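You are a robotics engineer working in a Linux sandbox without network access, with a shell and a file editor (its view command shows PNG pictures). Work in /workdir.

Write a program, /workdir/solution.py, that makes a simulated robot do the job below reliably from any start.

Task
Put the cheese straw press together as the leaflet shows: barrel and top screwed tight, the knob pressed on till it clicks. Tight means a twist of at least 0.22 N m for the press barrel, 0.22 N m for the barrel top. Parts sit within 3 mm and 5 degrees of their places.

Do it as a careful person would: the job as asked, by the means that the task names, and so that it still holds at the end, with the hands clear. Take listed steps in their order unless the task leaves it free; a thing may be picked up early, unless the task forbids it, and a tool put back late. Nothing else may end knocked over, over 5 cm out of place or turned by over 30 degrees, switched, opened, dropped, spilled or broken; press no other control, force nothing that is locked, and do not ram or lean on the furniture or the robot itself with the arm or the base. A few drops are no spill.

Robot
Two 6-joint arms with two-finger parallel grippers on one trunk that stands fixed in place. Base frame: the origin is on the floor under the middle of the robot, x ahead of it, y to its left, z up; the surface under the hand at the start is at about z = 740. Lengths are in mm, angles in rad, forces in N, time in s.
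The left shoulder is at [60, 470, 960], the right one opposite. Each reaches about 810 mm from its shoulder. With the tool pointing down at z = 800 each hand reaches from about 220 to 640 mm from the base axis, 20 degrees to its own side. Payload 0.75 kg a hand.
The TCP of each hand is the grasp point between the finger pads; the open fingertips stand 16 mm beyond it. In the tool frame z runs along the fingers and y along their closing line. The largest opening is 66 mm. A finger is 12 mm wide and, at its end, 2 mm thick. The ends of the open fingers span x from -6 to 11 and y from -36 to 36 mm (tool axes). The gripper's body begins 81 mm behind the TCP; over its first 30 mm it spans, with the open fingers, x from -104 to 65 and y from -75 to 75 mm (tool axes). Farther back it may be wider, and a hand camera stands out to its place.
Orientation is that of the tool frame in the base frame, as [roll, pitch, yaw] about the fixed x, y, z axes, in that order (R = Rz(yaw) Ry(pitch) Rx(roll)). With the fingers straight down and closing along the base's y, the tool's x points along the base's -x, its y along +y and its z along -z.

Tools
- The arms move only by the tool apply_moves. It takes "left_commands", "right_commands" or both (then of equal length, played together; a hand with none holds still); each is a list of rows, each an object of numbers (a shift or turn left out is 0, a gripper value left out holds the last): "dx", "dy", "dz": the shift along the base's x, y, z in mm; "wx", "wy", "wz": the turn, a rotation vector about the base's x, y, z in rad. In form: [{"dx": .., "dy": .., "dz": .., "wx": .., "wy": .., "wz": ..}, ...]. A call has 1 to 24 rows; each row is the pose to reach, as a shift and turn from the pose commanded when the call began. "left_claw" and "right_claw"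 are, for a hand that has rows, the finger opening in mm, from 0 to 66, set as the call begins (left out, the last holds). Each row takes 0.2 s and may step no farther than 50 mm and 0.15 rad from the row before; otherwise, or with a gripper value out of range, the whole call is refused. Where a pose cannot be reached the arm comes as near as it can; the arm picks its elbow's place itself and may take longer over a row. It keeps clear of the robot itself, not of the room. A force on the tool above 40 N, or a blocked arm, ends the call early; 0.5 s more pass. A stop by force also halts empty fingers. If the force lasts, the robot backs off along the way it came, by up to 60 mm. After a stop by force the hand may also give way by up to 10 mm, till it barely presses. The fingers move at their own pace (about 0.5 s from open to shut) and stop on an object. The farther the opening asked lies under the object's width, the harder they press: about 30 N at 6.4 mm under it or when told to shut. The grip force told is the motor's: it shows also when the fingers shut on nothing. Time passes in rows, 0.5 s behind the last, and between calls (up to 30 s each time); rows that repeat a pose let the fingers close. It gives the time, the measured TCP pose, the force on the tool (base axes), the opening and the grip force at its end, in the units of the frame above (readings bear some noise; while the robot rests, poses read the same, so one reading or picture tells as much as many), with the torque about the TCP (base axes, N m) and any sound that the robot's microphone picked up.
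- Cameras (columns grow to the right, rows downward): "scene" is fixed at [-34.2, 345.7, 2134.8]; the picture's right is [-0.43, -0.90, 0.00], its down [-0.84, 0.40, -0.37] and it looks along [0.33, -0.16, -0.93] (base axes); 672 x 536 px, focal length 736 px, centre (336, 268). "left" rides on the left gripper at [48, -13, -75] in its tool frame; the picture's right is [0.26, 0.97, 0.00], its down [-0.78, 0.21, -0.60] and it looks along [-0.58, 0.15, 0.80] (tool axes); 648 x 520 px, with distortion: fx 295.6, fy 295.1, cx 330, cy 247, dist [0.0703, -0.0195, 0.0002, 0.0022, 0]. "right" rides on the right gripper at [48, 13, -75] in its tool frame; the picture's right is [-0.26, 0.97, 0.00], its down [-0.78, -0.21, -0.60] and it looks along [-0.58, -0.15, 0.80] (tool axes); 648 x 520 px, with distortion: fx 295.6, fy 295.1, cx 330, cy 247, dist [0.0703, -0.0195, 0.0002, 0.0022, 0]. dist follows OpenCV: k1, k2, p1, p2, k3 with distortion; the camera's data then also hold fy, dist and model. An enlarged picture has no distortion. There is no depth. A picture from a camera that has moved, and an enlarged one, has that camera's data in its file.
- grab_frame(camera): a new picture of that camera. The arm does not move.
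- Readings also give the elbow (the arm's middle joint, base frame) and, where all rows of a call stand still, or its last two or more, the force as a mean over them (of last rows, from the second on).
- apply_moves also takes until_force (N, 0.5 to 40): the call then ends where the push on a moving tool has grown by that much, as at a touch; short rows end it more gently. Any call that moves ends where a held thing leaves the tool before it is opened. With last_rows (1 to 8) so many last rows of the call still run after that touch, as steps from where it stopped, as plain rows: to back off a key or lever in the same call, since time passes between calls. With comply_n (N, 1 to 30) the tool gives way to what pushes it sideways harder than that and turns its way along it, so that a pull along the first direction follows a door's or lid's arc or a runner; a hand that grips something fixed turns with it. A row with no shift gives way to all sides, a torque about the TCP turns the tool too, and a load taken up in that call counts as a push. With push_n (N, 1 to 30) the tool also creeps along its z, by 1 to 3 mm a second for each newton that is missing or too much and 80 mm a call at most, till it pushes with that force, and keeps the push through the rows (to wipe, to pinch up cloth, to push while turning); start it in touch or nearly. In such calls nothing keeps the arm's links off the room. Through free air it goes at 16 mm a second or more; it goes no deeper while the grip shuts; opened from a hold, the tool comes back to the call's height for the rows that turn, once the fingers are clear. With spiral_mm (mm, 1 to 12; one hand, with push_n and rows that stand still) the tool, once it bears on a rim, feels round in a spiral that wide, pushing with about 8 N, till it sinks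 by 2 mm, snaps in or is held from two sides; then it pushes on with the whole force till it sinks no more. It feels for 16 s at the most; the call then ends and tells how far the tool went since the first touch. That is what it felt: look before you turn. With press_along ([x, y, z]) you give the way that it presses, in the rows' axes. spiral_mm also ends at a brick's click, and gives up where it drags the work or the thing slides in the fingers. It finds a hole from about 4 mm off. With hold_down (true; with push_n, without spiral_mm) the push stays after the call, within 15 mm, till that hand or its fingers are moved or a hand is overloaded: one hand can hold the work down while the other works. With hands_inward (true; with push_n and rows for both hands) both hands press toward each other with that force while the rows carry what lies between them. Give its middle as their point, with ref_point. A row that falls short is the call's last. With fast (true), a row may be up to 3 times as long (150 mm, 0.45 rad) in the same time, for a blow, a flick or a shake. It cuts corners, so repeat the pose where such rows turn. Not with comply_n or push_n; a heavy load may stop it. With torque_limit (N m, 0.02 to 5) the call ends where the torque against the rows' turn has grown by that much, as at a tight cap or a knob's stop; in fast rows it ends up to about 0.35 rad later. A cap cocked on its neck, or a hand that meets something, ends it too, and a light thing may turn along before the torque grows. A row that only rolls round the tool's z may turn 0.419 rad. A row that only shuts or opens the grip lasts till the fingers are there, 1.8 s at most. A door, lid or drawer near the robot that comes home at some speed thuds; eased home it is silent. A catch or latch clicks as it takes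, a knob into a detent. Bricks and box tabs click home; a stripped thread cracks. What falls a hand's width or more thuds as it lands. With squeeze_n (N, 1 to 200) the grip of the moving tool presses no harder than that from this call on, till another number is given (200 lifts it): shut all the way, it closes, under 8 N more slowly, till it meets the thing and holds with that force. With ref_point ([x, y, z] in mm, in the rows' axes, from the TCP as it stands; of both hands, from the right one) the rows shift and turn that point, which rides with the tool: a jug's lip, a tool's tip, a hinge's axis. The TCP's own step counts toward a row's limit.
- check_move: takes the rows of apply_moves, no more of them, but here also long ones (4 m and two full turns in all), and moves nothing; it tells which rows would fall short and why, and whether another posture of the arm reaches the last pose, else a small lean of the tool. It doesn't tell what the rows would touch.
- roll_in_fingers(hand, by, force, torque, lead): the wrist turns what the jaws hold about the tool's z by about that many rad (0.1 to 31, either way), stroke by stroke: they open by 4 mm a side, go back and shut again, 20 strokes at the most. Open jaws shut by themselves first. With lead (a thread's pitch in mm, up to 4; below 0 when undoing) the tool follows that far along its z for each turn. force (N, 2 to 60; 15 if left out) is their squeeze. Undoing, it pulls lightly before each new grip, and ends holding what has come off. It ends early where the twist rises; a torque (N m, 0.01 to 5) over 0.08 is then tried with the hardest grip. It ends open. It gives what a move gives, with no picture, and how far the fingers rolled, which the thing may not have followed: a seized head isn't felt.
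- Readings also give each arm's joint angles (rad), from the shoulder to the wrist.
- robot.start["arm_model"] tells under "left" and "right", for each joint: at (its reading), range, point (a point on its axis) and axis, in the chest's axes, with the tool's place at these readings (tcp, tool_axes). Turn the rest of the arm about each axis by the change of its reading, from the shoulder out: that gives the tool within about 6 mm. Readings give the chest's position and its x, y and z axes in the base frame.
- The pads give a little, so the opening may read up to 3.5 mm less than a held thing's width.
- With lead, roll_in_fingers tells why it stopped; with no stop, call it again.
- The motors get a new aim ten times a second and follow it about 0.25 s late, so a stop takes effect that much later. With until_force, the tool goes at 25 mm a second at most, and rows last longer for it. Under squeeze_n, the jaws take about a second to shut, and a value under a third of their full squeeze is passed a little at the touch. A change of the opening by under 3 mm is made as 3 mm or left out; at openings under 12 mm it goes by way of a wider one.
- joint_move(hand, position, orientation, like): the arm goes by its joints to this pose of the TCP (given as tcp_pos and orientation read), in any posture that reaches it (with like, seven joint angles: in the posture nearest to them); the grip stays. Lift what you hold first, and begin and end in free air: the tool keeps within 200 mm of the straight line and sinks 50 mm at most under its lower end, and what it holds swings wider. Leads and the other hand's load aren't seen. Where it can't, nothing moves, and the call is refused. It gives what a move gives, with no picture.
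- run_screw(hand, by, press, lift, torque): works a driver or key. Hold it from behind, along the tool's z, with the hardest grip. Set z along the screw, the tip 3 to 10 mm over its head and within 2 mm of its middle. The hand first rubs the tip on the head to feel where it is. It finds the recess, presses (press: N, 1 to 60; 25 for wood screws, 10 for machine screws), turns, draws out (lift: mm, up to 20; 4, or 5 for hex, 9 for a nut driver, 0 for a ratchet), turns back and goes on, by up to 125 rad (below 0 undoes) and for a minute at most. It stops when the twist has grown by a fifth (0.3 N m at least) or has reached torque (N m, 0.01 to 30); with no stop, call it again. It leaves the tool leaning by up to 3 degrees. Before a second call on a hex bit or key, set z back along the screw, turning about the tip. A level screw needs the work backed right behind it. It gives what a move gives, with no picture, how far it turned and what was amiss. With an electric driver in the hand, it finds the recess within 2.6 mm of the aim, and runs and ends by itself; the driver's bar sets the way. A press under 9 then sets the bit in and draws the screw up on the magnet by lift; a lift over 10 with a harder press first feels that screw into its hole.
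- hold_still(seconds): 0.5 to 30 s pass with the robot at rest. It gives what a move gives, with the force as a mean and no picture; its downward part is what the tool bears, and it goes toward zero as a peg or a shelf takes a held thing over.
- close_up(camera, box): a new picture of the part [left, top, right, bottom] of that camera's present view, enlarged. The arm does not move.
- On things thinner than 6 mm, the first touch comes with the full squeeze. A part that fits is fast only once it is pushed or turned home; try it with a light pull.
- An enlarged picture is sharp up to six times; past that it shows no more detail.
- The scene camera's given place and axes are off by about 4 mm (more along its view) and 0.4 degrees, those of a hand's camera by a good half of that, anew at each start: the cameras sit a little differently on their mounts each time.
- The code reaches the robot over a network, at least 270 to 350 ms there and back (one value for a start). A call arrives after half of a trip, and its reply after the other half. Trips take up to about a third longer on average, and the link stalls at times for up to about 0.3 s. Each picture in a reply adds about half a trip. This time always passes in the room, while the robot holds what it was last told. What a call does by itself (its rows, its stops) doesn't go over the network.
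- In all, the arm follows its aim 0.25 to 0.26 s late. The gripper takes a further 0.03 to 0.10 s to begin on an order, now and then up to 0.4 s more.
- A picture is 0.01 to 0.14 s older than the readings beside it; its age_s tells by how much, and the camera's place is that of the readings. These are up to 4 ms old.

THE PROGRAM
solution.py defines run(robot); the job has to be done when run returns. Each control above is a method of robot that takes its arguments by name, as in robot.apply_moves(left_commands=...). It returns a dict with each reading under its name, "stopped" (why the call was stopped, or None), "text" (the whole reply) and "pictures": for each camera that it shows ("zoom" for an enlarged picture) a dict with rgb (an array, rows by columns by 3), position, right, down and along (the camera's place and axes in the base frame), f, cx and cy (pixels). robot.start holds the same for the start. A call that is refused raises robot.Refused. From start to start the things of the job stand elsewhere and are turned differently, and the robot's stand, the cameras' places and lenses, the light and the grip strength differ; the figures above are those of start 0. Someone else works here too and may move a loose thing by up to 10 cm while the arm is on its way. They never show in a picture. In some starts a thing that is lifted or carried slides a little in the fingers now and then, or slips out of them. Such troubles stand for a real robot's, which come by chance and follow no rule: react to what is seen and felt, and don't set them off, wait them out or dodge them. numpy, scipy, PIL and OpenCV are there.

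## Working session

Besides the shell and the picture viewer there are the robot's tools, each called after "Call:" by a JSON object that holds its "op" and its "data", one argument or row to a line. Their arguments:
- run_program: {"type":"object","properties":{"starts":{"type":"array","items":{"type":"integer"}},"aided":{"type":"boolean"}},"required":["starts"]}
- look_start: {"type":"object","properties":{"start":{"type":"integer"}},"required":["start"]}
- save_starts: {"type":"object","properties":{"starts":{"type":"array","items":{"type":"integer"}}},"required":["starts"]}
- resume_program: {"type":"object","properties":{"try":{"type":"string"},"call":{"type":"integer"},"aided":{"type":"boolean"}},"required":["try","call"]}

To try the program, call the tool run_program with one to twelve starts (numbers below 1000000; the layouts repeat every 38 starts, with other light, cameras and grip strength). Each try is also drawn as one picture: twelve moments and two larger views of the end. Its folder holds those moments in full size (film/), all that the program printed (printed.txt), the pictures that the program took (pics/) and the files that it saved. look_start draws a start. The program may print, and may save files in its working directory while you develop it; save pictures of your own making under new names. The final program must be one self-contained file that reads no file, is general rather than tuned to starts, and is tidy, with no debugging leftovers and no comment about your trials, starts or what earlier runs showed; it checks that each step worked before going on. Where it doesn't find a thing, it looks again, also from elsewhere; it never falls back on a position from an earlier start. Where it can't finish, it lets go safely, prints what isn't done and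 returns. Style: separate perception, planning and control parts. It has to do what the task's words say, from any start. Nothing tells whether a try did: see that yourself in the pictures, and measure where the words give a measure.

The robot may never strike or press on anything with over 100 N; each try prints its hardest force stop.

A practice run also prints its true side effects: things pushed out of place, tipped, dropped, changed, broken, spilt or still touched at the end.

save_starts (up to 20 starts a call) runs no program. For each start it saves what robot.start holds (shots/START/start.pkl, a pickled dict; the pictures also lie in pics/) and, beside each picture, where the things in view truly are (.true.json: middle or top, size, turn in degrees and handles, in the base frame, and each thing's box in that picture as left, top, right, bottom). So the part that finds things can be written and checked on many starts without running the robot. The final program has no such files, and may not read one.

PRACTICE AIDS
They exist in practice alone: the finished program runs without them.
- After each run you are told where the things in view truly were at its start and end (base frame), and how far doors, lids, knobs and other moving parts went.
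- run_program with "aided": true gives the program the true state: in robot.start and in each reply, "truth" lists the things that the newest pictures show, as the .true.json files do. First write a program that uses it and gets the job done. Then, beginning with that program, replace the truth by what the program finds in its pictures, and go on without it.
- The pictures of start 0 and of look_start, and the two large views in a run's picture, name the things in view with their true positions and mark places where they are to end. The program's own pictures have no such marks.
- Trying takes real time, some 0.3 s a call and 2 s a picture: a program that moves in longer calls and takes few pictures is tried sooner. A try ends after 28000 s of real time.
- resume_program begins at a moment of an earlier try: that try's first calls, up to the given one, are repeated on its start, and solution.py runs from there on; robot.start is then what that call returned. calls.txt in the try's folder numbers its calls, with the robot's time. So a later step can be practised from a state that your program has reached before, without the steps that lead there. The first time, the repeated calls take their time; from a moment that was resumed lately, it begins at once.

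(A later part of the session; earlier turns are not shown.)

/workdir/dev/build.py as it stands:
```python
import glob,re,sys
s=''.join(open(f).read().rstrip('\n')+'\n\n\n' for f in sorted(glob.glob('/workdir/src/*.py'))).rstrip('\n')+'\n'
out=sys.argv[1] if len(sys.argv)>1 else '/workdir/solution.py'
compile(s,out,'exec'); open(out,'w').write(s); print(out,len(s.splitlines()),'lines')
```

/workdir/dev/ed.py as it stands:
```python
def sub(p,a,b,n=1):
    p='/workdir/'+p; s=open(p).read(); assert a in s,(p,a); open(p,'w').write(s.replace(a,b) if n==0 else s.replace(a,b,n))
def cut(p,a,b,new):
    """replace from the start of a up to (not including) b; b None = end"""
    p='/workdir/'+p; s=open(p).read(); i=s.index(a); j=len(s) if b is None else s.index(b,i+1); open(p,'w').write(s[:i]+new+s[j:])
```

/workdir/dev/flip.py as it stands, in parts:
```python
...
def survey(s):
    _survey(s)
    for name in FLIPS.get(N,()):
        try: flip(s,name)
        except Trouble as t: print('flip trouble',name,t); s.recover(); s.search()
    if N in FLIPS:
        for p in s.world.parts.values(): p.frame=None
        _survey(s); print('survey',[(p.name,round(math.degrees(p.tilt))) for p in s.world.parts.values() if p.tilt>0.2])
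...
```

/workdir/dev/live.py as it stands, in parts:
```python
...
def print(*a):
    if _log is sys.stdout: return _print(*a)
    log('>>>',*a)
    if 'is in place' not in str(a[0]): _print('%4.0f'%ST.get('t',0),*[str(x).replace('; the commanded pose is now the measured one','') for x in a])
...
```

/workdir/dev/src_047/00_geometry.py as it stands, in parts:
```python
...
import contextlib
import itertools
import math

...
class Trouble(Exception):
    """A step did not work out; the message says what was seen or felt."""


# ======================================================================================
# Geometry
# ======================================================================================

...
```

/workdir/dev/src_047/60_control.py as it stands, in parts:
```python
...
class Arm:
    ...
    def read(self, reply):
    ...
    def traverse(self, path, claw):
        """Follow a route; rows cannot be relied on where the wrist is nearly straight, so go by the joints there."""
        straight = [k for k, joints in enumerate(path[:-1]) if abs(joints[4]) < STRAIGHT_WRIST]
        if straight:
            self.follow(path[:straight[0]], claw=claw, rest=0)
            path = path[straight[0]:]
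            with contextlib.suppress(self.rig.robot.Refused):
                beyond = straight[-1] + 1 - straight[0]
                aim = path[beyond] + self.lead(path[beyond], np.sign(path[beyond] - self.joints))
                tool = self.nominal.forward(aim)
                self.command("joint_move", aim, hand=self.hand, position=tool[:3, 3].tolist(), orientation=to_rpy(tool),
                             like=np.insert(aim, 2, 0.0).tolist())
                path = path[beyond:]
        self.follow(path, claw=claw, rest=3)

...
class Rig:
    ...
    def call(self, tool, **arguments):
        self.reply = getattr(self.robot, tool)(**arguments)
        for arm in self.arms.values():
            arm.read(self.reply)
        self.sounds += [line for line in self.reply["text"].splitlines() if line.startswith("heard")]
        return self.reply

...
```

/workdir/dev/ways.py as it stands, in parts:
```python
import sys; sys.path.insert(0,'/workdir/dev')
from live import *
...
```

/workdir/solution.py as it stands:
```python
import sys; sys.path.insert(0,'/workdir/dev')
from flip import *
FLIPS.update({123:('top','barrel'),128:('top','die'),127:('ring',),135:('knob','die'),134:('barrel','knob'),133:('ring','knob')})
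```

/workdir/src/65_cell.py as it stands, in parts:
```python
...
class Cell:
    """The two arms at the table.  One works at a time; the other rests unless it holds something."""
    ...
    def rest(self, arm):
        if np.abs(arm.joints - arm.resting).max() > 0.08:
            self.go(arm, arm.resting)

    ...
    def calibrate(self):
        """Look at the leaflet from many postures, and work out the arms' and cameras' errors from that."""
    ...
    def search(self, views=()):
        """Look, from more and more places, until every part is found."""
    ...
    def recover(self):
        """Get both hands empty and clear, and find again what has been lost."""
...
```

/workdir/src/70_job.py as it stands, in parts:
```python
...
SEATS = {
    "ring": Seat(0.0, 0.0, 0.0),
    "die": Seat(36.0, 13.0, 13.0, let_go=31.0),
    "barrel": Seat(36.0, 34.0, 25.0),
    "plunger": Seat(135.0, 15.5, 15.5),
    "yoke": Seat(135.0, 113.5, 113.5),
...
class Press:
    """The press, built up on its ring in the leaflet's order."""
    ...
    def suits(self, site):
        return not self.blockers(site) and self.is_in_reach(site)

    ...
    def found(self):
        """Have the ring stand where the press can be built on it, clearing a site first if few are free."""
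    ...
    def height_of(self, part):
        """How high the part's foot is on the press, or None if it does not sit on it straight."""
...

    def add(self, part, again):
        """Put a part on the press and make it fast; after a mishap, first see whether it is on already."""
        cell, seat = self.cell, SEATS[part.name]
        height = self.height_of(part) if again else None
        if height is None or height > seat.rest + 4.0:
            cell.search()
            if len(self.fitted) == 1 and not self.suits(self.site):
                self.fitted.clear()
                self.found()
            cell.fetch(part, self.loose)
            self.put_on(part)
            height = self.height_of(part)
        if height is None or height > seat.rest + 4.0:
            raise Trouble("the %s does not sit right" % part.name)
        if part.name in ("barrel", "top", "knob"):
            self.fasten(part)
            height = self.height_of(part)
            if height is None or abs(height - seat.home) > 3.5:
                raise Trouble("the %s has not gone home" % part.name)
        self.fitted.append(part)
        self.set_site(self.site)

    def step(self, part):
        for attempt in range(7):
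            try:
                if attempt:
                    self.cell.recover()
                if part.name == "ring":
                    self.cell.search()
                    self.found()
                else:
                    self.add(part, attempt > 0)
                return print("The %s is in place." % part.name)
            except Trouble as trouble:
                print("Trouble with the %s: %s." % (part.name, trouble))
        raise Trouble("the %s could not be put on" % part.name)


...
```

```bash
cd /workdir && cat src/35_calibration.py src/40_outline.py
```

```text
# ======================================================================================
# Perception: calibrating the arms and cameras on the leaflet's print
# ======================================================================================

LEAFLET_WIDTH, LEAFLET_LENGTH, LEAFLET_DEPTH = 420.0, 305.0, 195.0
LEAFLET_LEAN = math.radians(30.0)
ARM_SPREAD = np.array([0.015, 0.007, 0.007, 0.04, 0.035, 0.045] + [2.5, 2.5, 1.5, 0.006, 0.006, 0.001]
                      + [2.2, 2.2, 3.5] + [0.004] * 3)
SCENE_SPREAD = np.array([4.0, 4.0, 8.0, 0.007, 0.007, 0.007])
VIEW_SPREAD = np.array([0.12] * 3 + [0.0003] * 3)


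def leaflet_frame(x, y, yaw=0.0, lean=LEAFLET_LEAN):
    """Origin in the middle of the foot; x to the reader's right, y up the page, z to the reader."""
    back = heading(yaw)
    right, up = np.cross(back, UP), back * math.sin(lean) + UP * math.cos(lean)
    return pose([x, y, TABLE_Z], np.stack([right, up, np.cross(right, up)], axis=1))


def page_grid(sheet, left, right, bottom, top, step=1.0):
    u, v = np.meshgrid(np.arange(left, right, step), np.arange(top, bottom, -step))
    return transform(sheet, np.stack([u, v, np.zeros_like(u)], axis=-1))


def page_picture(view, grid):
    """The grey picture as it falls on the page, with its light evened out."""
    gray = cv2.cvtColor(view.rgb, cv2.COLOR_RGB2GRAY)
    gray = sample(gray, view.project(grid)).astype(np.float32)
    paper = cv2.GaussianBlur(cv2.dilate(gray, np.ones((15, 15), np.uint8)), (0, 0), 9)
    return np.clip(230.0 * gray / np.maximum(paper, 60.0), 0, 255).astype(np.uint8)


def guess_leaflet(view):
    """Where a page that faces the robot holds the most print in the scene picture."""
    best = (-1.0, None)
    for x in np.arange(560.0, 800.0, 30.0):
        grid = page_grid(leaflet_frame(x, 200.0), -750, 750, 0, LEAFLET_LENGTH, 2.0)
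        page = page_picture(view, grid).astype(np.float32)
        ink = (np.abs(page - cv2.GaussianBlur(page, (0, 0), 2)) > 12) & view.inside(view.project(grid))
        energy = np.convolve(ink.sum(axis=0), np.ones(int(LEAFLET_WIDTH / 2)), "same")
        if energy.max() > best[0]:
            best = (energy.max(), leaflet_frame(x, grid[0, int(energy.argmax()), 1]))
    return best[1]


def band_pass(gray, blur):
    gray = gray.astype(np.float32)
    return cv2.GaussianBlur(gray, (0, 0), blur) - cv2.GaussianBlur(gray, (0, 0), 5.0)


def follow_patches(first, second, corners, half=12, reach=4):
    """Where the patches round the first image's corners lie in the second, and how alike they are."""
    moved, likeness = corners.copy(), np.zeros(len(corners))
    for k, (u, v) in enumerate(corners.astype(int)):
        wide = half + reach
        score = cv2.matchTemplate(second[v - wide:v + wide + 1, u - wide:u + wide + 1],
                                  first[v - half:v + half + 1, u - half:u + half + 1], cv2.TM_CCOEFF_NORMED)
        row, column = np.unravel_index(score.argmax(), score.shape)
        if 0 < row < 2 * reach and 0 < column < 2 * reach:
            s = score[row - 1:row + 2, column - 1:column + 2].astype(float)
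            twist = (s[0, 0] + s[2, 2] - s[0, 2] - s[2, 0]) / 4
            curve = np.array([[s[1, 0] + s[1, 2] - 2 * s[1, 1], twist], [twist, s[0, 1] + s[2, 1] - 2 * s[1, 1]]])
            if np.linalg.eigvalsh(curve)[1] < -0.01:
                slope = np.array([s[1, 2] - s[1, 0], s[2, 1] - s[0, 1]]) / 2
                moved[k] += np.array([column, row]) - reach - np.linalg.solve(curve, slope)
                likeness[k] = s[1, 1]
    return moved, likeness


def match_print(reference, views, sheet):
    """Corners of the print in the reference view, and where each other view shows them."""
    grid = page_grid(sheet, -330, 330, -70, LEAFLET_LENGTH + 70)
    sift, matcher = cv2.SIFT_create(1200), cv2.BFMatcher()
    master = page_picture(reference, grid)
    master_keys, master_marks = sift.detectAndCompute(master, None)
    soft_master = band_pass(master, 1.7)
    corners = cv2.goodFeaturesToTrack(soft_master, 240, 0.01, 12, blockSize=11).reshape(-1, 2)
    corners = corners[np.all((corners > 20) & (corners < np.array(master.shape[::-1]) - 20), axis=1)]

    def to_pixels(view, spots):
        return view.project(sample(grid.astype(np.float32), spots[None])[0])

    matches = []
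    for view in views:
        page = page_picture(view, grid)
        keys, marks = sift.detectAndCompute(page, None)
        if marks is None or len(keys) < 20:
            continue
        pairs = [a for a, b in matcher.knnMatch(master_marks, marks, 2) if a.distance < 0.8 * b.distance]
        if len(pairs) < 15:
            continue
        warp, agree = cv2.findHomography(np.float32([master_keys[p.queryIdx].pt for p in pairs]),
                                         np.float32([keys[p.trainIdx].pt for p in pairs]), cv2.RANSAC, 3.0)
        if warp is None or agree.sum() < 15:
            continue
        aligned = cv2.warpPerspective(page, warp, page.shape[::-1], flags=cv2.INTER_LINEAR | cv2.WARP_INVERSE_MAP)
        moved, likeness = follow_patches(soft_master, band_pass(aligned, 1.3), corners)
        pixels = to_pixels(view, cv2.perspectiveTransform(moved[None], warp)[0])
        good = np.flatnonzero((likeness > 0.85) & view.inside(pixels, 8))
        if len(good) < 30:
            continue
        agree = cv2.findHomography(corners[good], moved[good], cv2.RANSAC, 1.0)[1].ravel() > 0
        if agree.sum() >= 25:
            matches.append((view, to_pixels(reference, corners[good[agree]]), pixels[good[agree]]))
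    return matches


def calibrate(reference, matches, kins, sheet):
    """Set the arms' errors so that all views agree on a flat page.

    Returns the scene camera's correction, the page's frame and the misfit that is left (pixels).
    """
    spread = np.concatenate([ARM_SPREAD, ARM_SPREAD, SCENE_SPREAD, [80.0, 0.3, 0.0005]]
                            + [VIEW_SPREAD] * len(matches))
    errors_of = {"left": slice(0, 18), "right": slice(18, 36)}
    shared = 45

    def unpack(scaled):
        values = scaled * spread
        for hand in HANDS:
            kins[hand].set_errors(values[errors_of[hand]])
        page = leaflet_frame(sheet[0, 3] + values[42], sheet[1, 3], values[43], LEAFLET_LEAN + values[44])
        return nudge(values[36:42]), page, values[shared:].reshape(-1, 6)

    def misfits(scaled):
        scene_error, page, slack = unpack(scaled)
        result = []
        for (view, seen_first, seen), own in zip(matches, slack):
            place_view(view, kins[view.camera])
            spots = reference.on_plane(seen_first, page[:3, 3], page[:3, 2], reference.read_frame @ scene_error)
            result.append((view.project(spots, view.frame @ nudge(own)) - seen).ravel())
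        return np.concatenate(result)

    starts = np.cumsum([0] + [2 * len(m[2]) for m in matches])
    scaled = np.zeros(len(spread))
    for noise in (20.0, 5.0, 1.0, 0.3, 0.2, 0.2, 0.2):
        misfit = misfits(scaled)
        jacobian = np.zeros((len(misfit), len(scaled)))
        for k in range(shared + 6):
            columns = [k] if k < shared else list(range(k, len(scaled), 6))
            probe = scaled.copy()
            probe[columns] += 1e-3
            change = (misfits(probe) - misfit) / 1e-3
            if k < shared:
                jacobian[:, k] = change
            else:
                for index, column in enumerate(columns):
                    jacobian[starts[index]:starts[index + 1], column] = change[starts[index]:starts[index + 1]]
        weight = 1.0 / (noise ** 2 + misfit ** 2 / 4.0)
        trust = np.ones(len(scaled))
        trust[shared:] = np.repeat(1.0 / np.maximum(1.0, np.sum(scaled[shared:].reshape(-1, 6) ** 2, axis=1) / 12.0), 6)
        scaled -= np.linalg.solve(jacobian.T @ (jacobian * weight[:, None]) + np.diag(trust),
                                  jacobian.T @ (weight * misfit) + trust * scaled)
    misfit = float(np.median(np.abs(misfits(scaled))))
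    return (*unpack(scaled)[:2], misfit)


def centre_leaflet(sheet, views):
    """Slide the page's frame sideways onto the pale band that the leaflet makes above the table."""
    grid = page_grid(sheet, -450, 450, 10, 110, 2.0)
    votes, counts = np.zeros(grid.shape[1]), np.full(grid.shape[1], 1e-6)
    for view in views:
        pixels = view.project(grid)
        colour = sample(view.rgb, pixels).astype(np.float32) + 10.0
        seen = view.inside(pixels) & (colour.max(axis=2) > 80)
        if seen[:, 180:270].mean() < 0.3:
            continue
        blueness = np.log(colour[..., 2] / colour[..., 0])
        paper = np.percentile(blueness[:, 180:270][seen[:, 180:270]], 60)
        votes += (seen & (blueness > paper - 0.2)).sum(axis=0)
        counts += seen.sum(axis=0)
    score = np.convolve(votes / counts, np.ones(int(LEAFLET_WIDTH / 2)), "same")
    return shifted(sheet, sheet[:3, 0] * (2.0 * int(score.argmax()) - 450.0))


def leaflet_corners(page):
    """The corners of the page and of its stand, with a little to spare."""
    back = np.cross(UP, page[:3, 0])
    side, foot = page[:3, 0] * (LEAFLET_WIDTH / 2.0 + 12.0), page[:3, 3]
    cut = [foot - 6.0 * back, foot + (LEAFLET_DEPTH + 15.0) * back, foot + (LEAFLET_LENGTH + 10.0) * page[:3, 1]]
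    return np.array([point + sign * side for point in cut for sign in (-1.0, 1.0)])


# ======================================================================================
# Perception: fitting a part's outline to pictures
# ======================================================================================

SEARCH_OFFSETS = np.arange(-7.0, 8.0)
ROD_RADIUS, ROD_BLUR = 5.2, 1.2


def outline(view, part, spacing, screens=()):
    """The part's edges that a view shows: points, tangents and weights."""
    points, tangents, weights = part.shape.edges(transform(inverse(part.frame), view.eye), spacing)
    points = transform(part.frame, points)
    seen = view.sees(points, screens)
    return points[seen], tangents[seen] @ part.frame[:3, :3].T, weights[seen]


def in_picture(view, points, tangents):
    """The pixels of edge points, and the directions across the edges there."""
    pixels = view.project(points)
    along = view.project(points + 0.1 * tangents) - pixels
    return pixels, along[:, ::-1] * [1.0, -1.0] / np.maximum(np.linalg.norm(along, axis=1), 1e-9)[:, None]


def level_for(pixels):
    """The halving of a picture after which so many pixels have become about one."""
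    return int(np.clip(round(math.log2(max(pixels, 1.0))), 0, 4))


def edges_across(view, pixels, across, level):
    """Along a short line across each point: the offsets (pixels) and strengths of the picture's edges."""
    step = 2.0 ** level
    lines = pixels[:, None] / step + across[:, None] * SEARCH_OFFSETS[:, None]
    along = across[:, None, ::-1] * [1.0, -1.0]
    left, middle, right = (sample(view.shades(level), lines + k * along) for k in (-1.5, 0.0, 1.5))
    shades = (left + middle + right) / 3.0
    slope = np.linalg.norm(shades[:, 2:] - shades[:, :-2], axis=-1) / 2.0
    skew = np.linalg.norm(right - left, axis=-1)[:, 2:-2] / 3.0
    before, peak, after = slope[:, :-2], slope[:, 1:-1], slope[:, 2:]
    offsets = SEARCH_OFFSETS[2:-2] + (after - before) / np.maximum(4.0 * peak - 2.0 * (before + after), 1e-6)
    strength = peak ** 2 / (peak ** 2 + 6.0 * skew ** 2 + EDGE_STEP ** 2)
    is_peak = (peak >= before) & (peak > after)
    return np.where(is_peak, offsets, 0.0) * step, strength * is_peak


def pose_spread(shift, tilt, spin=0.3, axes=np.eye(3)):
    """The covariance of a pose from its spreads along and about some axes."""
    both = np.kron(np.eye(2), axes)
    return both @ np.diag(np.concatenate([np.ones(3) * shift, np.ones(2) * tilt, [spin]]) ** 2) @ both.T


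class Fit:
    """A part's pose, moved from a guess until its outline lies on the edges in some views.

    The guess counts by its covariance, which is about the pivot (the part's middle unless given).
    Each view may lie aside by what its camera's pose is unsure of.  With a floor, the part's lowest
    point stays at that height.  A bright rod mirrors the table at its sides and looks too thin, so
    its edges are matched more loosely.
    """

    def __init__(self, part, views, spread, screens=(), pivot=None, floor=None):
        self.part = Part(part.shape, part.frame)
        self.guess, self.screens, self.floor = part.frame, screens, floor
        self.views = [view for view in views if view.inside(view.project(part.rims)).mean() > 0.15]
        self.pivot = np.array([0.0, 0.0, part.shape.height / 2.0]) if pivot is None else transform(inverse(part.frame), pivot)
        self.slips = np.zeros((len(self.views), 2))
        self.trust = np.diag([0.0] * 6 + [(view.doubt * view.scale_at(part.middle)) ** -2.0
                                          for view in self.views for _ in "uv"])
        self.trust[:6, :6] = np.linalg.inv(spread)
        self.spread = spread
        self.score = self.seen = 0.0

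    def settle(self, reaches, spacing=None):
        """One step for each reach (mm): how far from the model an edge is still taken for its own."""
        spacing = spacing or self.part.shape.size / 14.0
        for reach in reaches:
            self._step(reach, spacing)
        return self

    def _step(self, reach, spacing):
        frame = self.part.frame
        pivot = transform(frame, self.pivot)
        away = np.concatenate([pivot - transform(self.guess, self.pivot), difference(self.guess, frame)[3:], self.slips.ravel()])
        matrix, pull = self.trust.copy(), -self.trust @ away
        matched = total = 0.0
        for index, view in enumerate(self.views):
            points, tangents, weights = outline(view, self.part, spacing, self.screens)
            if len(points) == 0:
                continue
            pixels, across = in_picture(view, points, tangents)
            scale = view.scale_at(self.part.middle)
            width = max(reach * scale, 0.9)
            offsets, strength = edges_across(view, pixels + self.slips[index], across, level_for(width / 1.7))
            thin = np.linalg.norm(transform(inverse(frame), points)[:, :2], axis=1) < ROD_RADIUS
            width = np.maximum(width, thin * ROD_BLUR * scale)
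            claim = strength * np.exp(-0.5 * (offsets / width[:, None]) ** 2)
            found = claim.sum(axis=1) + 1e-9
            local = (points - view.eye) @ view.frame[:3, :3]
            gradient = np.c_[across, -np.sum(across * local[:, :2], axis=1) / local[:, 2]] @ view.frame[:3, :3].T
            gradient *= view.focal / local[:, 2:]
            rows = np.zeros((len(points), len(pull)))
            rows[:, :3], rows[:, 3:6] = gradient, np.cross(points - pivot, gradient)
            rows[:, 6 + 2 * index:8 + 2 * index] = across
            weighted = rows.T * (weights * found / (found + 0.25) * min(1.0, spacing / 4.0) / width ** 2)
            matrix += weighted @ rows
            pull += weighted @ (np.sum(claim * offsets, axis=1) / found)
            worth = min(scale, 2.0) * spacing
            matched, total = matched + worth * weights @ claim.max(axis=1), total + worth * weights.sum()
        if self.floor is not None:
            lowest = min(self.part.rims, key=lambda point: point[2])
            row = np.concatenate([UP, np.cross(lowest - pivot, UP), 0.0 * self.slips.ravel()])
            matrix, pull = matrix + np.outer(row, row) / 0.5, pull + row * (self.floor - lowest[2]) / 0.5
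        covariance = np.linalg.inv(matrix)
        step = covariance @ pull
        turn = rotation(step[3:6])
        self.part.frame = pose(pivot + step[:3] + turn @ (frame[:3, 3] - pivot), turn @ frame[:3, :3])
        self.slips += step[6:].reshape(-1, 2)
        self.spread, self.score, self.seen = covariance[:6, :6], matched / (total + 10.0), total
```

```bash
cd /workdir && cat > /tmp/e.py <<'EOF'
import sys; sys.path.insert(0,'/workdir/dev')
from ed import *
sub('src/00_geometry.py','''    """A step did not work out; the message says what was seen or felt."""
''','''    """A step did not work out; the message says what was seen or felt."""


class Refusal(Trouble):
    """The robot has turned a call down, so nothing has moved."""
''')
sub('src/60_control.py','with contextlib.suppress(self.rig.robot.Refused):','with contextlib.suppress(Refusal):')
sub('src/60_control.py','''        self.reply = getattr(self.robot, tool)(**arguments)
''','''        try:
            self.reply = getattr(self.robot, tool)(**arguments)
        except self.robot.Refused as reason:
            raise Refusal("%s was refused: %s" % (tool, reason)) from None
''')
sub('src/70_job.py','''    def add(self, part, again):
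        """Put a part on the press and make it fast; after a mishap, first see whether it is on already."""
        cell, seat = self.cell, SEATS[part.name]
        height = self.height_of(part) if again else None
        if height is None or height > seat.rest + 4.0:
            cell.search()
''','''    def add(self, part, again):
        """Put a part on the press and make it fast; after a mishap, first see whether it is on already."""
        cell, seat = self.cell, SEATS[part.name]
        height = self.height_of(part) if again and self.fitted else None
        cell.search()
        if part.name == "ring":
            return self.found()
        if not self.fitted:
            self.found()
        if height is None or height > seat.rest + 4.0:
''')
s=open('src/70_job.py').read()
i=s.index('    def step(self, part):')
s=s[:i].rstrip()+'''


def persist(cell, subject, tries, action):
    """Do something, getting the hands clear and beginning anew after each mishap."""
    for attempt in range(tries):
        try:
            if attempt:
                cell.recover()
            return action(attempt > 0)
        except Trouble as trouble:
            print("Trouble with the %s: %s." % (subject, trouble))
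    raise Trouble("%d tries with the %s have failed" % (tries, subject))


def run(robot):
    cell = Cell(robot)
    press = Press(cell)
    try:
        persist(cell, "calibration", 2, lambda again: cell.calibrate())
        persist(cell, "survey", 3, lambda again: cell.survey())
        for name in SEATS:
            persist(cell, name, 7, functools.partial(press.add, cell.world.parts[name]))
            print("The %s is in place." % name)
        print("The press is put together.")
    except Exception as reason:
        print("Stopping: %s.  Not done: %s." % (reason, ", ".join(part.name for part in press.loose)))
        with contextlib.suppress(Trouble):
            cell.recover()
    for arm in cell.arms:
        with contextlib.suppress(Trouble):
            cell.rest(arm)
'''
open('src/70_job.py','w').write(s)
sub('src/00_geometry.py','import itertools\n','import functools\nimport itertools\n')
EOF
python /tmp/e.py; sed -n '/# ---- the steps/,$p' src/70_job.py
```

```text
    # ---- the steps ----

    def add(self, part, again):
        """Put a part on the press and make it fast; after a mishap, first see whether it is on already."""
        cell, seat = self.cell, SEATS[part.name]
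        height = self.height_of(part) if again and self.fitted else None
        cell.search()
        if part.name == "ring":
            return self.found()
        if not self.fitted:
            self.found()
        if height is None or height > seat.rest + 4.0:
            if len(self.fitted) == 1 and not self.suits(self.site):
                self.fitted.clear()
                self.found()
            cell.fetch(part, self.loose)
            self.put_on(part)
            height = self.height_of(part)
        if height is None or height > seat.rest + 4.0:
            raise Trouble("the %s does not sit right" % part.name)
        if part.name in ("barrel", "top", "knob"):
            self.fasten(part)
            height = self.height_of(part)
            if height is None or abs(height - seat.home) > 3.5:
                raise Trouble("the %s has not gone home" % part.name)
        self.fitted.append(part)
        self.set_site(self.site)


def persist(cell, subject, tries, action):
    """Do something, getting the hands clear and beginning anew after each mishap."""
    for attempt in range(tries):
        try:
            if attempt:
                cell.recover()
            return action(attempt > 0)
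        except Trouble as trouble:
            print("Trouble with the %s: %s." % (subject, trouble))
    raise Trouble("%d tries with the %s have failed" % (tries, subject))


def run(robot):
    cell = Cell(robot)
    press = Press(cell)
    try:
        persist(cell, "calibration", 2, lambda again: cell.calibrate())
        persist(cell, "survey", 3, lambda again: cell.survey())
        for name in SEATS:
            persist(cell, name, 7, functools.partial(press.add, cell.world.parts[name]))
            print("The %s is in place." % name)
        print("The press is put together.")
    except Exception as reason:
        print("Stopping: %s.  Not done: %s." % (reason, ", ".join(part.name for part in press.loose)))
        with contextlib.suppress(Trouble):
            cell.recover()
    for arm in cell.arms:
        with contextlib.suppress(Trouble):
            cell.rest(arm)
```

```bash
cd /workdir && cat > /tmp/e.py <<'EOF'
import sys; sys.path.insert(0,'/workdir/dev')
from ed import *
sub('src/70_job.py','''        if part.name == "ring":
            return self.found()
        if not self.fitted:
            self.found()
        if height is None or height > seat.rest + 4.0:
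            if len(self.fitted) == 1 and not self.suits(self.site):
                self.fitted.clear()
                self.found()
            cell.fetch''','''        if height is None and len(self.fitted) == 1 and not self.suits(self.site):
            self.fitted.clear()
        if not self.fitted:
            self.found()
        if part in self.fitted:
            return
        if height is None or height > seat.rest + 4.0:
            cell.fetch''')
EOF
python /tmp/e.py; python dev/build.py && python dev/unused.py solution.py; cp -r src dev/src_054; cp solution.py dev/built_054.py; grep -n "open(\|pickle\|truth\|/workdir\|start [0-9]" solution.py
```

```text
/workdir/solution.py 3017 lines
long []
1493:def way_into_the_open(space, joints):
1511:    head, tail = way_into_the_open(space, begin), way_into_the_open(space, end)
```

Call:
{"op": "run_program", "data": {
  "starts": [28,29,30,31,32,33,34,35,36,37]
}}

```text
start 28: the program ran to its end; ended at 1347 s after 629 calls; force stops 0; side effects: none; picture: runs/054_start28/film.png
truly, at the start (base frame, mm): press foot ring middle [539.0, 172.0, 758.0], turned -105.0 degrees; star die middle [393.0, 199.0, 746.0], turned -1.0 degrees; plunger middle [448.0, -209.0, 832.0], turned 76.0 degrees; finger yoke middle [553.0, 304.0, 751.0], turned -102.0 degrees; stop collar middle [654.0, 141.0, 749.0], turned -179.0 degrees; press barrel middle [640.0, 572.0, 805.0], turned -50.0 degrees; barrel top middle [466.0, 16.0, 758.0], turned 62.0 degrees; palm knob middle [403.0, 115.0, 755.0], turned -19.0 degrees; maple board middle [495.0, -108.0, 745.0], turned -96.0 degrees; maple board middle [512.0, 503.0, 745.0], turned -111.0 degrees
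truly, at the end (base frame, mm): press foot ring middle [441.0, 145.0, 758.0], turned -180.0 degrees; star die middle [442.0, 145.0, 759.0], turned -70.0 degrees; finger yoke middle [441.0, 146.0, 858.0], turned -39.0 degrees; stop collar middle [441.0, 146.0, 889.0], turned -100.0 degrees; press barrel middle [441.0, 145.0, 820.0], turned -69.0 degrees; barrel top middle [441.0, 145.0, 871.0], turned 85.0 degrees; palm knob middle [441.0, 146.0, 923.0], turned -19.0 degrees; maple board middle [512.0, 503.0, 745.0], turned -111.0 degrees
The ring is in place.
The die is in place.
The barrel is tight at 0.37 N m.
The barrel is in place.
The plunger is in place.
The yoke is in place.
The top is tight at 0.39 N m.
The top is in place.
The collar is in place.
The knob is in place.
The press is put together.

start 29: the program ran to its end; ended at 1122 s after 518 calls; force stops 0; side effects: none; picture: runs/054_start29/film.png
truly, at the start (base frame, mm): press foot ring middle [453.0, 149.0, 758.0], turned -62.0 degrees; star die middle [463.0, 547.0, 756.0], turned -165.0 degrees; plunger middle [605.0, 90.0, 822.0], turned 79.0 degrees; finger yoke middle [357.0, 588.0, 755.0], turned -70.0 degrees; stop collar middle [313.0, 50.0, 749.0], turned 46.0 degrees; press barrel middle [551.0, 409.0, 805.0], turned 177.0 degrees; barrel top middle [548.0, 14.0, 757.0], turned 91.0 degrees; palm knob middle [320.0, 128.0, 755.0], turned 34.0 degrees; maple board middle [456.0, -114.0, 745.0], turned -92.0 degrees; maple board middle [468.0, 469.0, 745.0], turned -89.0 degrees
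truly, at the end (base frame, mm): press foot ring middle [442.0, 167.0, 758.0], turned -125.0 degrees; plunger middle [442.0, 167.0, 837.0], turned 166.0 degrees; finger yoke middle [443.0, 167.0, 858.0], turned -47.0 degrees; stop collar middle [442.0, 167.0, 889.0], turned 67.0 degrees; press barrel middle [442.0, 167.0, 820.0], turned 73.0 degrees; barrel top middle [442.0, 167.0, 871.0], turned 90.0 degrees; palm knob middle [442.0, 167.0, 923.0], turned 86.0 degrees; maple board middle [468.0, 469.0, 745.0], turned -89.0 degrees
The ring is in place.
The die is in place.
The barrel is tight at 0.47 N m.
The barrel is in place.
The plunger is in place.
The yoke is in place.
The top is tight at 0.36 N m.
The top is in place.
The collar is in place.
The knob is in place.
The press is put together.

start 30: the program ran to its end; ended at 1304 s after 597 calls; force stops 0; side effects: none; picture: runs/054_start30/film.png
truly, at the start (base frame, mm): press foot ring middle [409.0, 9.0, 758.0], turned -68.0 degrees; star die middle [548.0, 240.0, 756.0], turned 155.0 degrees; plunger middle [345.0, -79.0, 822.0], turned 153.0 degrees; finger yoke middle [322.0, 284.0, 755.0], turned -18.0 degrees; stop collar middle [389.0, -135.0, 749.0], turned 12.0 degrees; press barrel middle [455.0, 264.0, 805.0], turned -35.0 degrees; barrel top middle [567.0, -180.0, 748.0], turned -58.0 degrees; palm knob middle [254.0, -185.0, 765.0], turned -91.0 degrees; maple board middle [374.0, -308.0, 745.0], turned -97.0 degrees; maple board middle [405.0, 258.0, 745.0], turned -86.0 degrees
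truly, at the end (base frame, mm): press foot ring middle [329.0, 183.0, 768.0], turned -108.0 degrees; finger yoke middle [329.0, 183.0, 868.0], turned -30.0 degrees; stop collar middle [330.0, 183.0, 899.0], turned 98.0 degrees; press barrel middle [329.0, 183.0, 830.0], turned -108.0 degrees; barrel top middle [329.0, 183.0, 881.0], turned -70.0 degrees; palm knob middle [330.0, 183.0, 933.0], turned -70.0 degrees; maple board middle [405.0, 258.0, 745.0], turned -87.0 degrees
The ring is in place.
The die is in place.
The barrel is tight at 0.42 N m.
The barrel is in place.
The plunger is in place.
The yoke is in place.
The top is tight at 0.36 N m.
The top is in place.
The collar is in place.
The knob is in place.
The press is put together.

start 31: the program ran to its end; ended at 1425 s after 626 calls; force stops 0; side effects: none; picture: runs/054_start31/film.png
truly, at the start (base frame, mm): press foot ring middle [395.0, 115.0, 758.0], turned -92.0 degrees; star die middle [525.0, 259.0, 752.0], turned -169.0 degrees; plunger middle [644.0, -107.0, 753.0], turned 72.0 degrees; finger yoke middle [308.0, 305.0, 755.0], turned 55.0 degrees; stop collar middle [277.0, 33.0, 749.0], turned -105.0 degrees; press barrel middle [435.0, 223.0, 795.0], turned -97.0 degrees; barrel top middle [530.0, -14.0, 754.0], turned -51.0 degrees; palm knob middle [460.0, -168.0, 765.0], turned 180.0 degrees; maple board middle [388.0, -177.0, 745.0], turned -80.0 degrees; maple board middle [403.0, 407.0, 745.0], turned -92.0 degrees; leaflet middle [715.0, 127.0, 873.0], turned -95.0 degrees
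truly, at the end (base frame, mm): press foot ring middle [375.0, 127.0, 758.0], turned -176.0 degrees; star die middle [375.0, 127.0, 759.0], turned 26.0 degrees; plunger middle [375.0, 127.0, 837.0], turned 100.0 degrees; finger yoke middle [375.0, 126.0, 858.0], turned 155.0 degrees; stop collar middle [375.0, 126.0, 889.0], turned -88.0 degrees; press barrel middle [375.0, 127.0, 820.0], turned 159.0 degrees; barrel top middle [375.0, 127.0, 871.0], turned -161.0 degrees; palm knob middle [375.0, 127.0, 923.0], turned -108.0 degrees; maple board middle [403.0, 407.0, 745.0], turned -92.0 degrees
The ring is in place.
The die is in place.
The barrel is tight at 0.44 N m.
The barrel is in place.
Trouble with the plunger: the plunger does not stay where it is seen.
Trouble with the plunger: the plunger does not stay where it is seen.
The plunger is in place.
The yoke is in place.
The top is tight at 0.34 N m.
The top is in place.
The collar is in place.
The knob is in place.
The press is put together.

start 32: the program ran to its end; ended at 1087 s after 510 calls; force stops 0; side effects: none; picture: runs/054_start32/film.png
truly, at the start (base frame, mm): press foot ring middle [480.0, 257.0, 758.0], turned -72.0 degrees; star die middle [337.0, 395.0, 746.0], turned 149.0 degrees; plunger middle [337.0, 180.0, 822.0], turned -174.0 degrees; finger yoke middle [455.0, 457.0, 751.0], turned 16.0 degrees; stop collar middle [545.0, -68.0, 759.0], turned -121.0 degrees; press barrel middle [568.0, 633.0, 805.0], turned -4.0 degrees; barrel top middle [344.0, 65.0, 758.0], turned 119.0 degrees; palm knob middle [351.0, 290.0, 755.0], turned 61.0 degrees; maple board middle [444.0, -14.0, 745.0], turned -97.0 degrees; maple board middle [422.0, 602.0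, 745.0], turned -95.0 degrees; leaflet middle [820.0, 278.0, 873.0], turned -74.0 degrees
truly, at the end (base frame, mm): press foot ring middle [407.0, 181.0, 758.0], turned -130.0 degrees; star die middle [407.0, 181.0, 759.0], turned 64.0 degrees; plunger middle [407.0, 181.0, 837.0], turned -167.0 degrees; finger yoke middle [406.0, 181.0, 858.0], turned -17.0 degrees; stop collar middle [407.0, 181.0, 889.0], turned -85.0 degrees; press barrel middle [407.0, 181.0, 820.0], turned -114.0 degrees; barrel top middle [407.0, 181.0, 871.0], turned 145.0 degrees; palm knob middle [407.0, 181.0, 923.0], turned -113.0 degrees; maple board middle [422.0, 602.0, 745.0], turned -95.0 degrees
The ring is in place.
The die is in place.
The barrel is tight at 0.41 N m.
The barrel is in place.
The plunger is in place.
The yoke is in place.
The top is tight at 0.36 N m.
The top is in place.
The collar is in place.
The knob is in place.
The press is put together.

start 33: the program ran to its end; ended at 1230 s after 547 calls; force stops 0; side effects: none; picture: runs/054_start33/film.png
truly, at the start (base frame, mm): press foot ring middle [449.0, 215.0, 758.0], turned -105.0 degrees; star die middle [280.0, 239.0, 746.0], turned 166.0 degrees; plunger middle [512.0, -207.0, 832.0], turned 44.0 degrees; finger yoke middle [316.0, 498.0, 755.0], turned -180.0 degrees; stop collar middle [294.0, -97.0, 759.0], turned 32.0 degrees; press barrel middle [480.0, 318.0, 795.0], turned 164.0 degrees; barrel top middle [495.0, -13.0, 758.0], turned 179.0 degrees; palm knob middle [357.0, -7.0, 765.0], turned -142.0 degrees; maple board middle [405.0, -106.0, 745.0], turned -79.0 degrees; maple board middle [368.0, 487.0, 745.0], turned -90.0 degrees; leaflet middle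 [723.0, 168.0, 873.0], turned -90.0 degrees
truly, at the end (base frame, mm): press foot ring middle [384.0, 173.0, 758.0], turned -165.0 degrees; star die middle [384.0, 173.0, 759.0], turned 166.0 degrees; plunger middle [383.0, 173.0, 837.0], turned 161.0 degrees; finger yoke middle [384.0, 173.0, 858.0], turned 161.0 degrees; stop collar middle [384.0, 173.0, 889.0], turned 62.0 degrees; press barrel middle [384.0, 173.0, 820.0], turned 85.0 degrees; barrel top middle [384.0, 173.0, 871.0], turned -47.0 degrees; palm knob middle [383.0, 173.0, 923.0], turned -127.0 degrees; maple board middle [368.0, 487.0, 745.0], turned -90.0 degrees
The ring is in place.
The die is in place.
The barrel is tight at 0.39 N m.
The barrel is in place.
The plunger is in place.
The yoke is in place.
The top is tight at 0.37 N m.
The top is in place.
The collar is in place.
The knob is in place.
The press is put together.

start 34: the program ran to its end; ended at 1289 s after 574 calls; force stops 0; side effects: none; picture: runs/054_start34/film.png
truly, at the start (base frame, mm): press foot ring middle [464.0, 170.0, 758.0], turned -99.0 degrees; star die middle [621.0, 427.0, 753.0], turned -41.0 degrees; plunger middle [409.0, -403.0, 753.0], turned -174.0 degrees; finger yoke middle [433.0, 544.0, 755.0], turned -33.0 degrees; stop collar middle [427.0, 58.0, 749.0], turned 9.0 degrees; press barrel middle [523.0, 264.0, 795.0], turned -119.0 degrees; barrel top middle [554.0, 16.0, 748.0], turned 125.0 degrees; palm knob middle [348.0, -35.0, 765.0], turned -122.0 degrees; maple board middle [445.0, -155.0, 745.0], turned -90.0 degrees; maple board middle [461.0, 439.0, 745.0], turned -89.0 degrees
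truly, at the end (base frame, mm): press foot ring middle [382.0, 186.0, 758.0], turned 170.0 degrees; star die middle [382.0, 186.0, 759.0], turned 76.0 degrees; finger yoke middle [383.0, 185.0, 858.0], turned -20.0 degrees; stop collar middle [383.0, 186.0, 889.0], turned 0.0 degrees; press barrel middle [382.0, 186.0, 820.0], turned 130.0 degrees; barrel top middle [382.0, 186.0, 871.0], turned 172.0 degrees; palm knob middle [383.0, 186.0, 923.0], turned -104.0 degrees; maple board middle [463.0, 438.0, 745.0], turned -89.0 degrees
The ring is in place.
The die is in place.
The barrel is tight at 0.38 N m.
The barrel is in place.
The plunger is in place.
The yoke is in place.
The top is tight at 0.34 N m.
The top is in place.
The collar is in place.
The knob is in place.
The press is put together.

start 35: the program ran to its end; ended at 1376 s after 653 calls; force stops 0; side effects: none; picture: runs/054_start35/film.png
truly, at the start (base frame, mm): press foot ring middle [458.0, 78.0, 758.0], turned -78.0 degrees; star die middle [308.0, 127.0, 746.0], turned -59.0 degrees; plunger middle [413.0, -46.0, 822.0], turned -53.0 degrees; finger yoke middle [535.0, 328.0, 755.0], turned -176.0 degrees; stop collar middle [343.0, -91.0, 749.0], turned -179.0 degrees; press barrel middle [622.0, 168.0, 795.0], turned -167.0 degrees; barrel top middle [595.0, -144.0, 758.0], turned 170.0 degrees; palm knob middle [533.0, -317.0, 765.0], turned -16.0 degrees; maple board middle [485.0, -254.0, 745.0], turned -92.0 degrees; maple board middle [422.0, 361.0, 745.0], turned -97.0 degrees
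truly, at the end (base frame, mm): press foot ring middle [391.0, 118.0, 758.0], turned 164.0 degrees; star die middle [392.0, 117.0, 759.0], turned -178.0 degrees; plunger middle [392.0, 118.0, 837.0], turned -41.0 degrees; finger yoke middle [392.0, 117.0, 858.0], turned 157.0 degrees; stop collar middle [392.0, 118.0, 889.0], turned -119.0 degrees; press barrel middle [391.0, 118.0, 820.0], turned 91.0 degrees; barrel top middle [391.0, 118.0, 871.0], turned 168.0 degrees; palm knob middle [392.0, 118.0, 923.0], turned 79.0 degrees; maple board middle [422.0, 361.0, 745.0], turned -97.0 degrees
The ring is in place.
Trouble with the die: the left hand was stopped: stopped in row 10 (left hand): the held thing left the tool; the commanded pose is now the measured one.
The die is in place.
The barrel is tight at 0.35 N m.
The barrel is in place.
The plunger is in place.
The yoke is in place.
The top is tight at 0.34 N m.
The top is in place.
The collar is in place.
The knob is in place.
The press is put together.

start 36: the program ran to its end; ended at 1295 s after 585 calls; force stops 0; side effects: none; picture: runs/054_start36/film.png
truly, at the start (base frame, mm): press foot ring middle [439.0, 68.0, 758.0], turned -92.0 degrees; star die middle [531.0, 362.0, 754.0], turned -31.0 degrees; plunger middle [230.0, -72.0, 822.0], turned -44.0 degrees; finger yoke middle [546.0, 68.0, 745.0], turned -87.0 degrees; stop collar middle [566.0, -195.0, 749.0], turned 2.0 degrees; press barrel middle [453.0, 482.0, 805.0], turned -168.0 degrees; barrel top middle [351.0, -82.0, 757.0], turned 146.0 degrees; palm knob middle [471.0, -48.0, 755.0], turned -49.0 degrees; maple board middle [374.0, -214.0, 745.0], turned -87.0 degrees; maple board middle [374.0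, 380.0, 745.0], turned -92.0 degrees; leaflet middle [727.0, 111.0, 873.0], turned -83.0 degrees
truly, at the end (base frame, mm): press foot ring middle [389.0, 184.0, 758.0], turned -145.0 degrees; finger yoke middle [389.0, 184.0, 858.0], turned 158.0 degrees; stop collar middle [389.0, 184.0, 889.0], turned 51.0 degrees; press barrel middle [389.0, 184.0, 820.0], turned 85.0 degrees; barrel top middle [389.0, 184.0, 871.0], turned 131.0 degrees; palm knob middle [389.0, 184.0, 923.0], turned -3.0 degrees; maple board middle [374.0, 380.0, 745.0], turned -92.0 degrees
The ring is in place.
Trouble with the die: the die has shifted too far in the fingers.
The die is in place.
The barrel is tight at 0.40 N m.
The barrel is in place.
The plunger is in place.
Trouble with the yoke: the left hand was stopped: stopped in row 5 (left hand): the held thing left the tool; the commanded pose is now the measured one.
The yoke is in place.
The top is tight at 0.35 N m.
The top is in place.
The collar is in place.
The knob is in place.
The press is put together.

start 37: the program ran to its end; ended at 2139 s after 868 calls; force stops 0; side effects: press plunger on the floor; picture: runs/054_start37/film.png
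truly, at the start (base frame, mm): press foot ring middle [534.0, 140.0, 758.0], turned -60.0 degrees; star die middle [514.0, 377.0, 756.0], turned -71.0 degrees; plunger middle [354.0, -194.0, 832.0], turned -128.0 degrees; finger yoke middle [386.0, 175.0, 745.0], turned -52.0 degrees; stop collar middle [590.0, -247.0, 759.0], turned -85.0 degrees; press barrel middle [615.0, 545.0, 805.0], turned -94.0 degrees; barrel top middle [431.0, 17.0, 748.0], turned 50.0 degrees; palm knob middle [586.0, -111.0, 765.0], turned 41.0 degrees; maple board middle [468.0, -156.0, 745.0], turned -90.0 degrees
truly, at the end (base frame, mm): press foot ring middle [361.0, 102.0, 758.0], turned -149.0 degrees; finger yoke middle [386.0, 175.0, 745.0], turned -52.0 degrees; stop collar middle [590.0, -247.0, 759.0], turned -85.0 degrees; press barrel middle [361.0, 102.0, 820.0], turned 128.0 degrees; barrel top middle [431.0, 17.0, 748.0], turned 50.0 degrees; palm knob middle [586.0, -111.0, 765.0], turned 41.0 degrees; maple board middle [503.0, 437.0, 745.0], turned -91.0 degrees
The ring is in place.
The die is in place.
The barrel is tight at 0.36 N m.
The barrel is in place.
Trouble with the plunger: the plunger cannot be found.
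Trouble with the plunger: the plunger cannot be found.
Trouble with the plunger: the plunger cannot be found.
Trouble with the plunger: the plunger cannot be found.
Trouble with the plunger: the plunger cannot be found.
Trouble with the plunger: the plunger cannot be found.
Trouble with the plunger: the plunger cannot be found.
Stopping: 7 tries with the plunger have failed.  Not done: plunger, yoke, top, collar, knob.
```

```bash
cd /workdir; ls runs/054_start37; cat runs/054_start37/printed.txt; wc -l runs/054_start37/calls.txt; ls runs/054_start37/pics | wc -l; diff solution.py dev/built_054.py && echo same
```

```text
calls.txt
film
film.png
pics
printed.txt
solution.py
The ring is in place.
The die is in place.
The barrel is tight at 0.36 N m.
The barrel is in place.
Trouble with the plunger: the plunger cannot be found.
Trouble with the plunger: the plunger cannot be found.
Trouble with the plunger: the plunger cannot be found.
Trouble with the plunger: the plunger cannot be found.
Trouble with the plunger: the plunger cannot be found.
Trouble with the plunger: the plunger cannot be found.
Trouble with the plunger: the plunger cannot be found.
Stopping: 7 tries with the plunger have failed.  Not done: plunger, yoke, top, collar, knob.
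868 runs/054_start37/calls.txt
826
same
```

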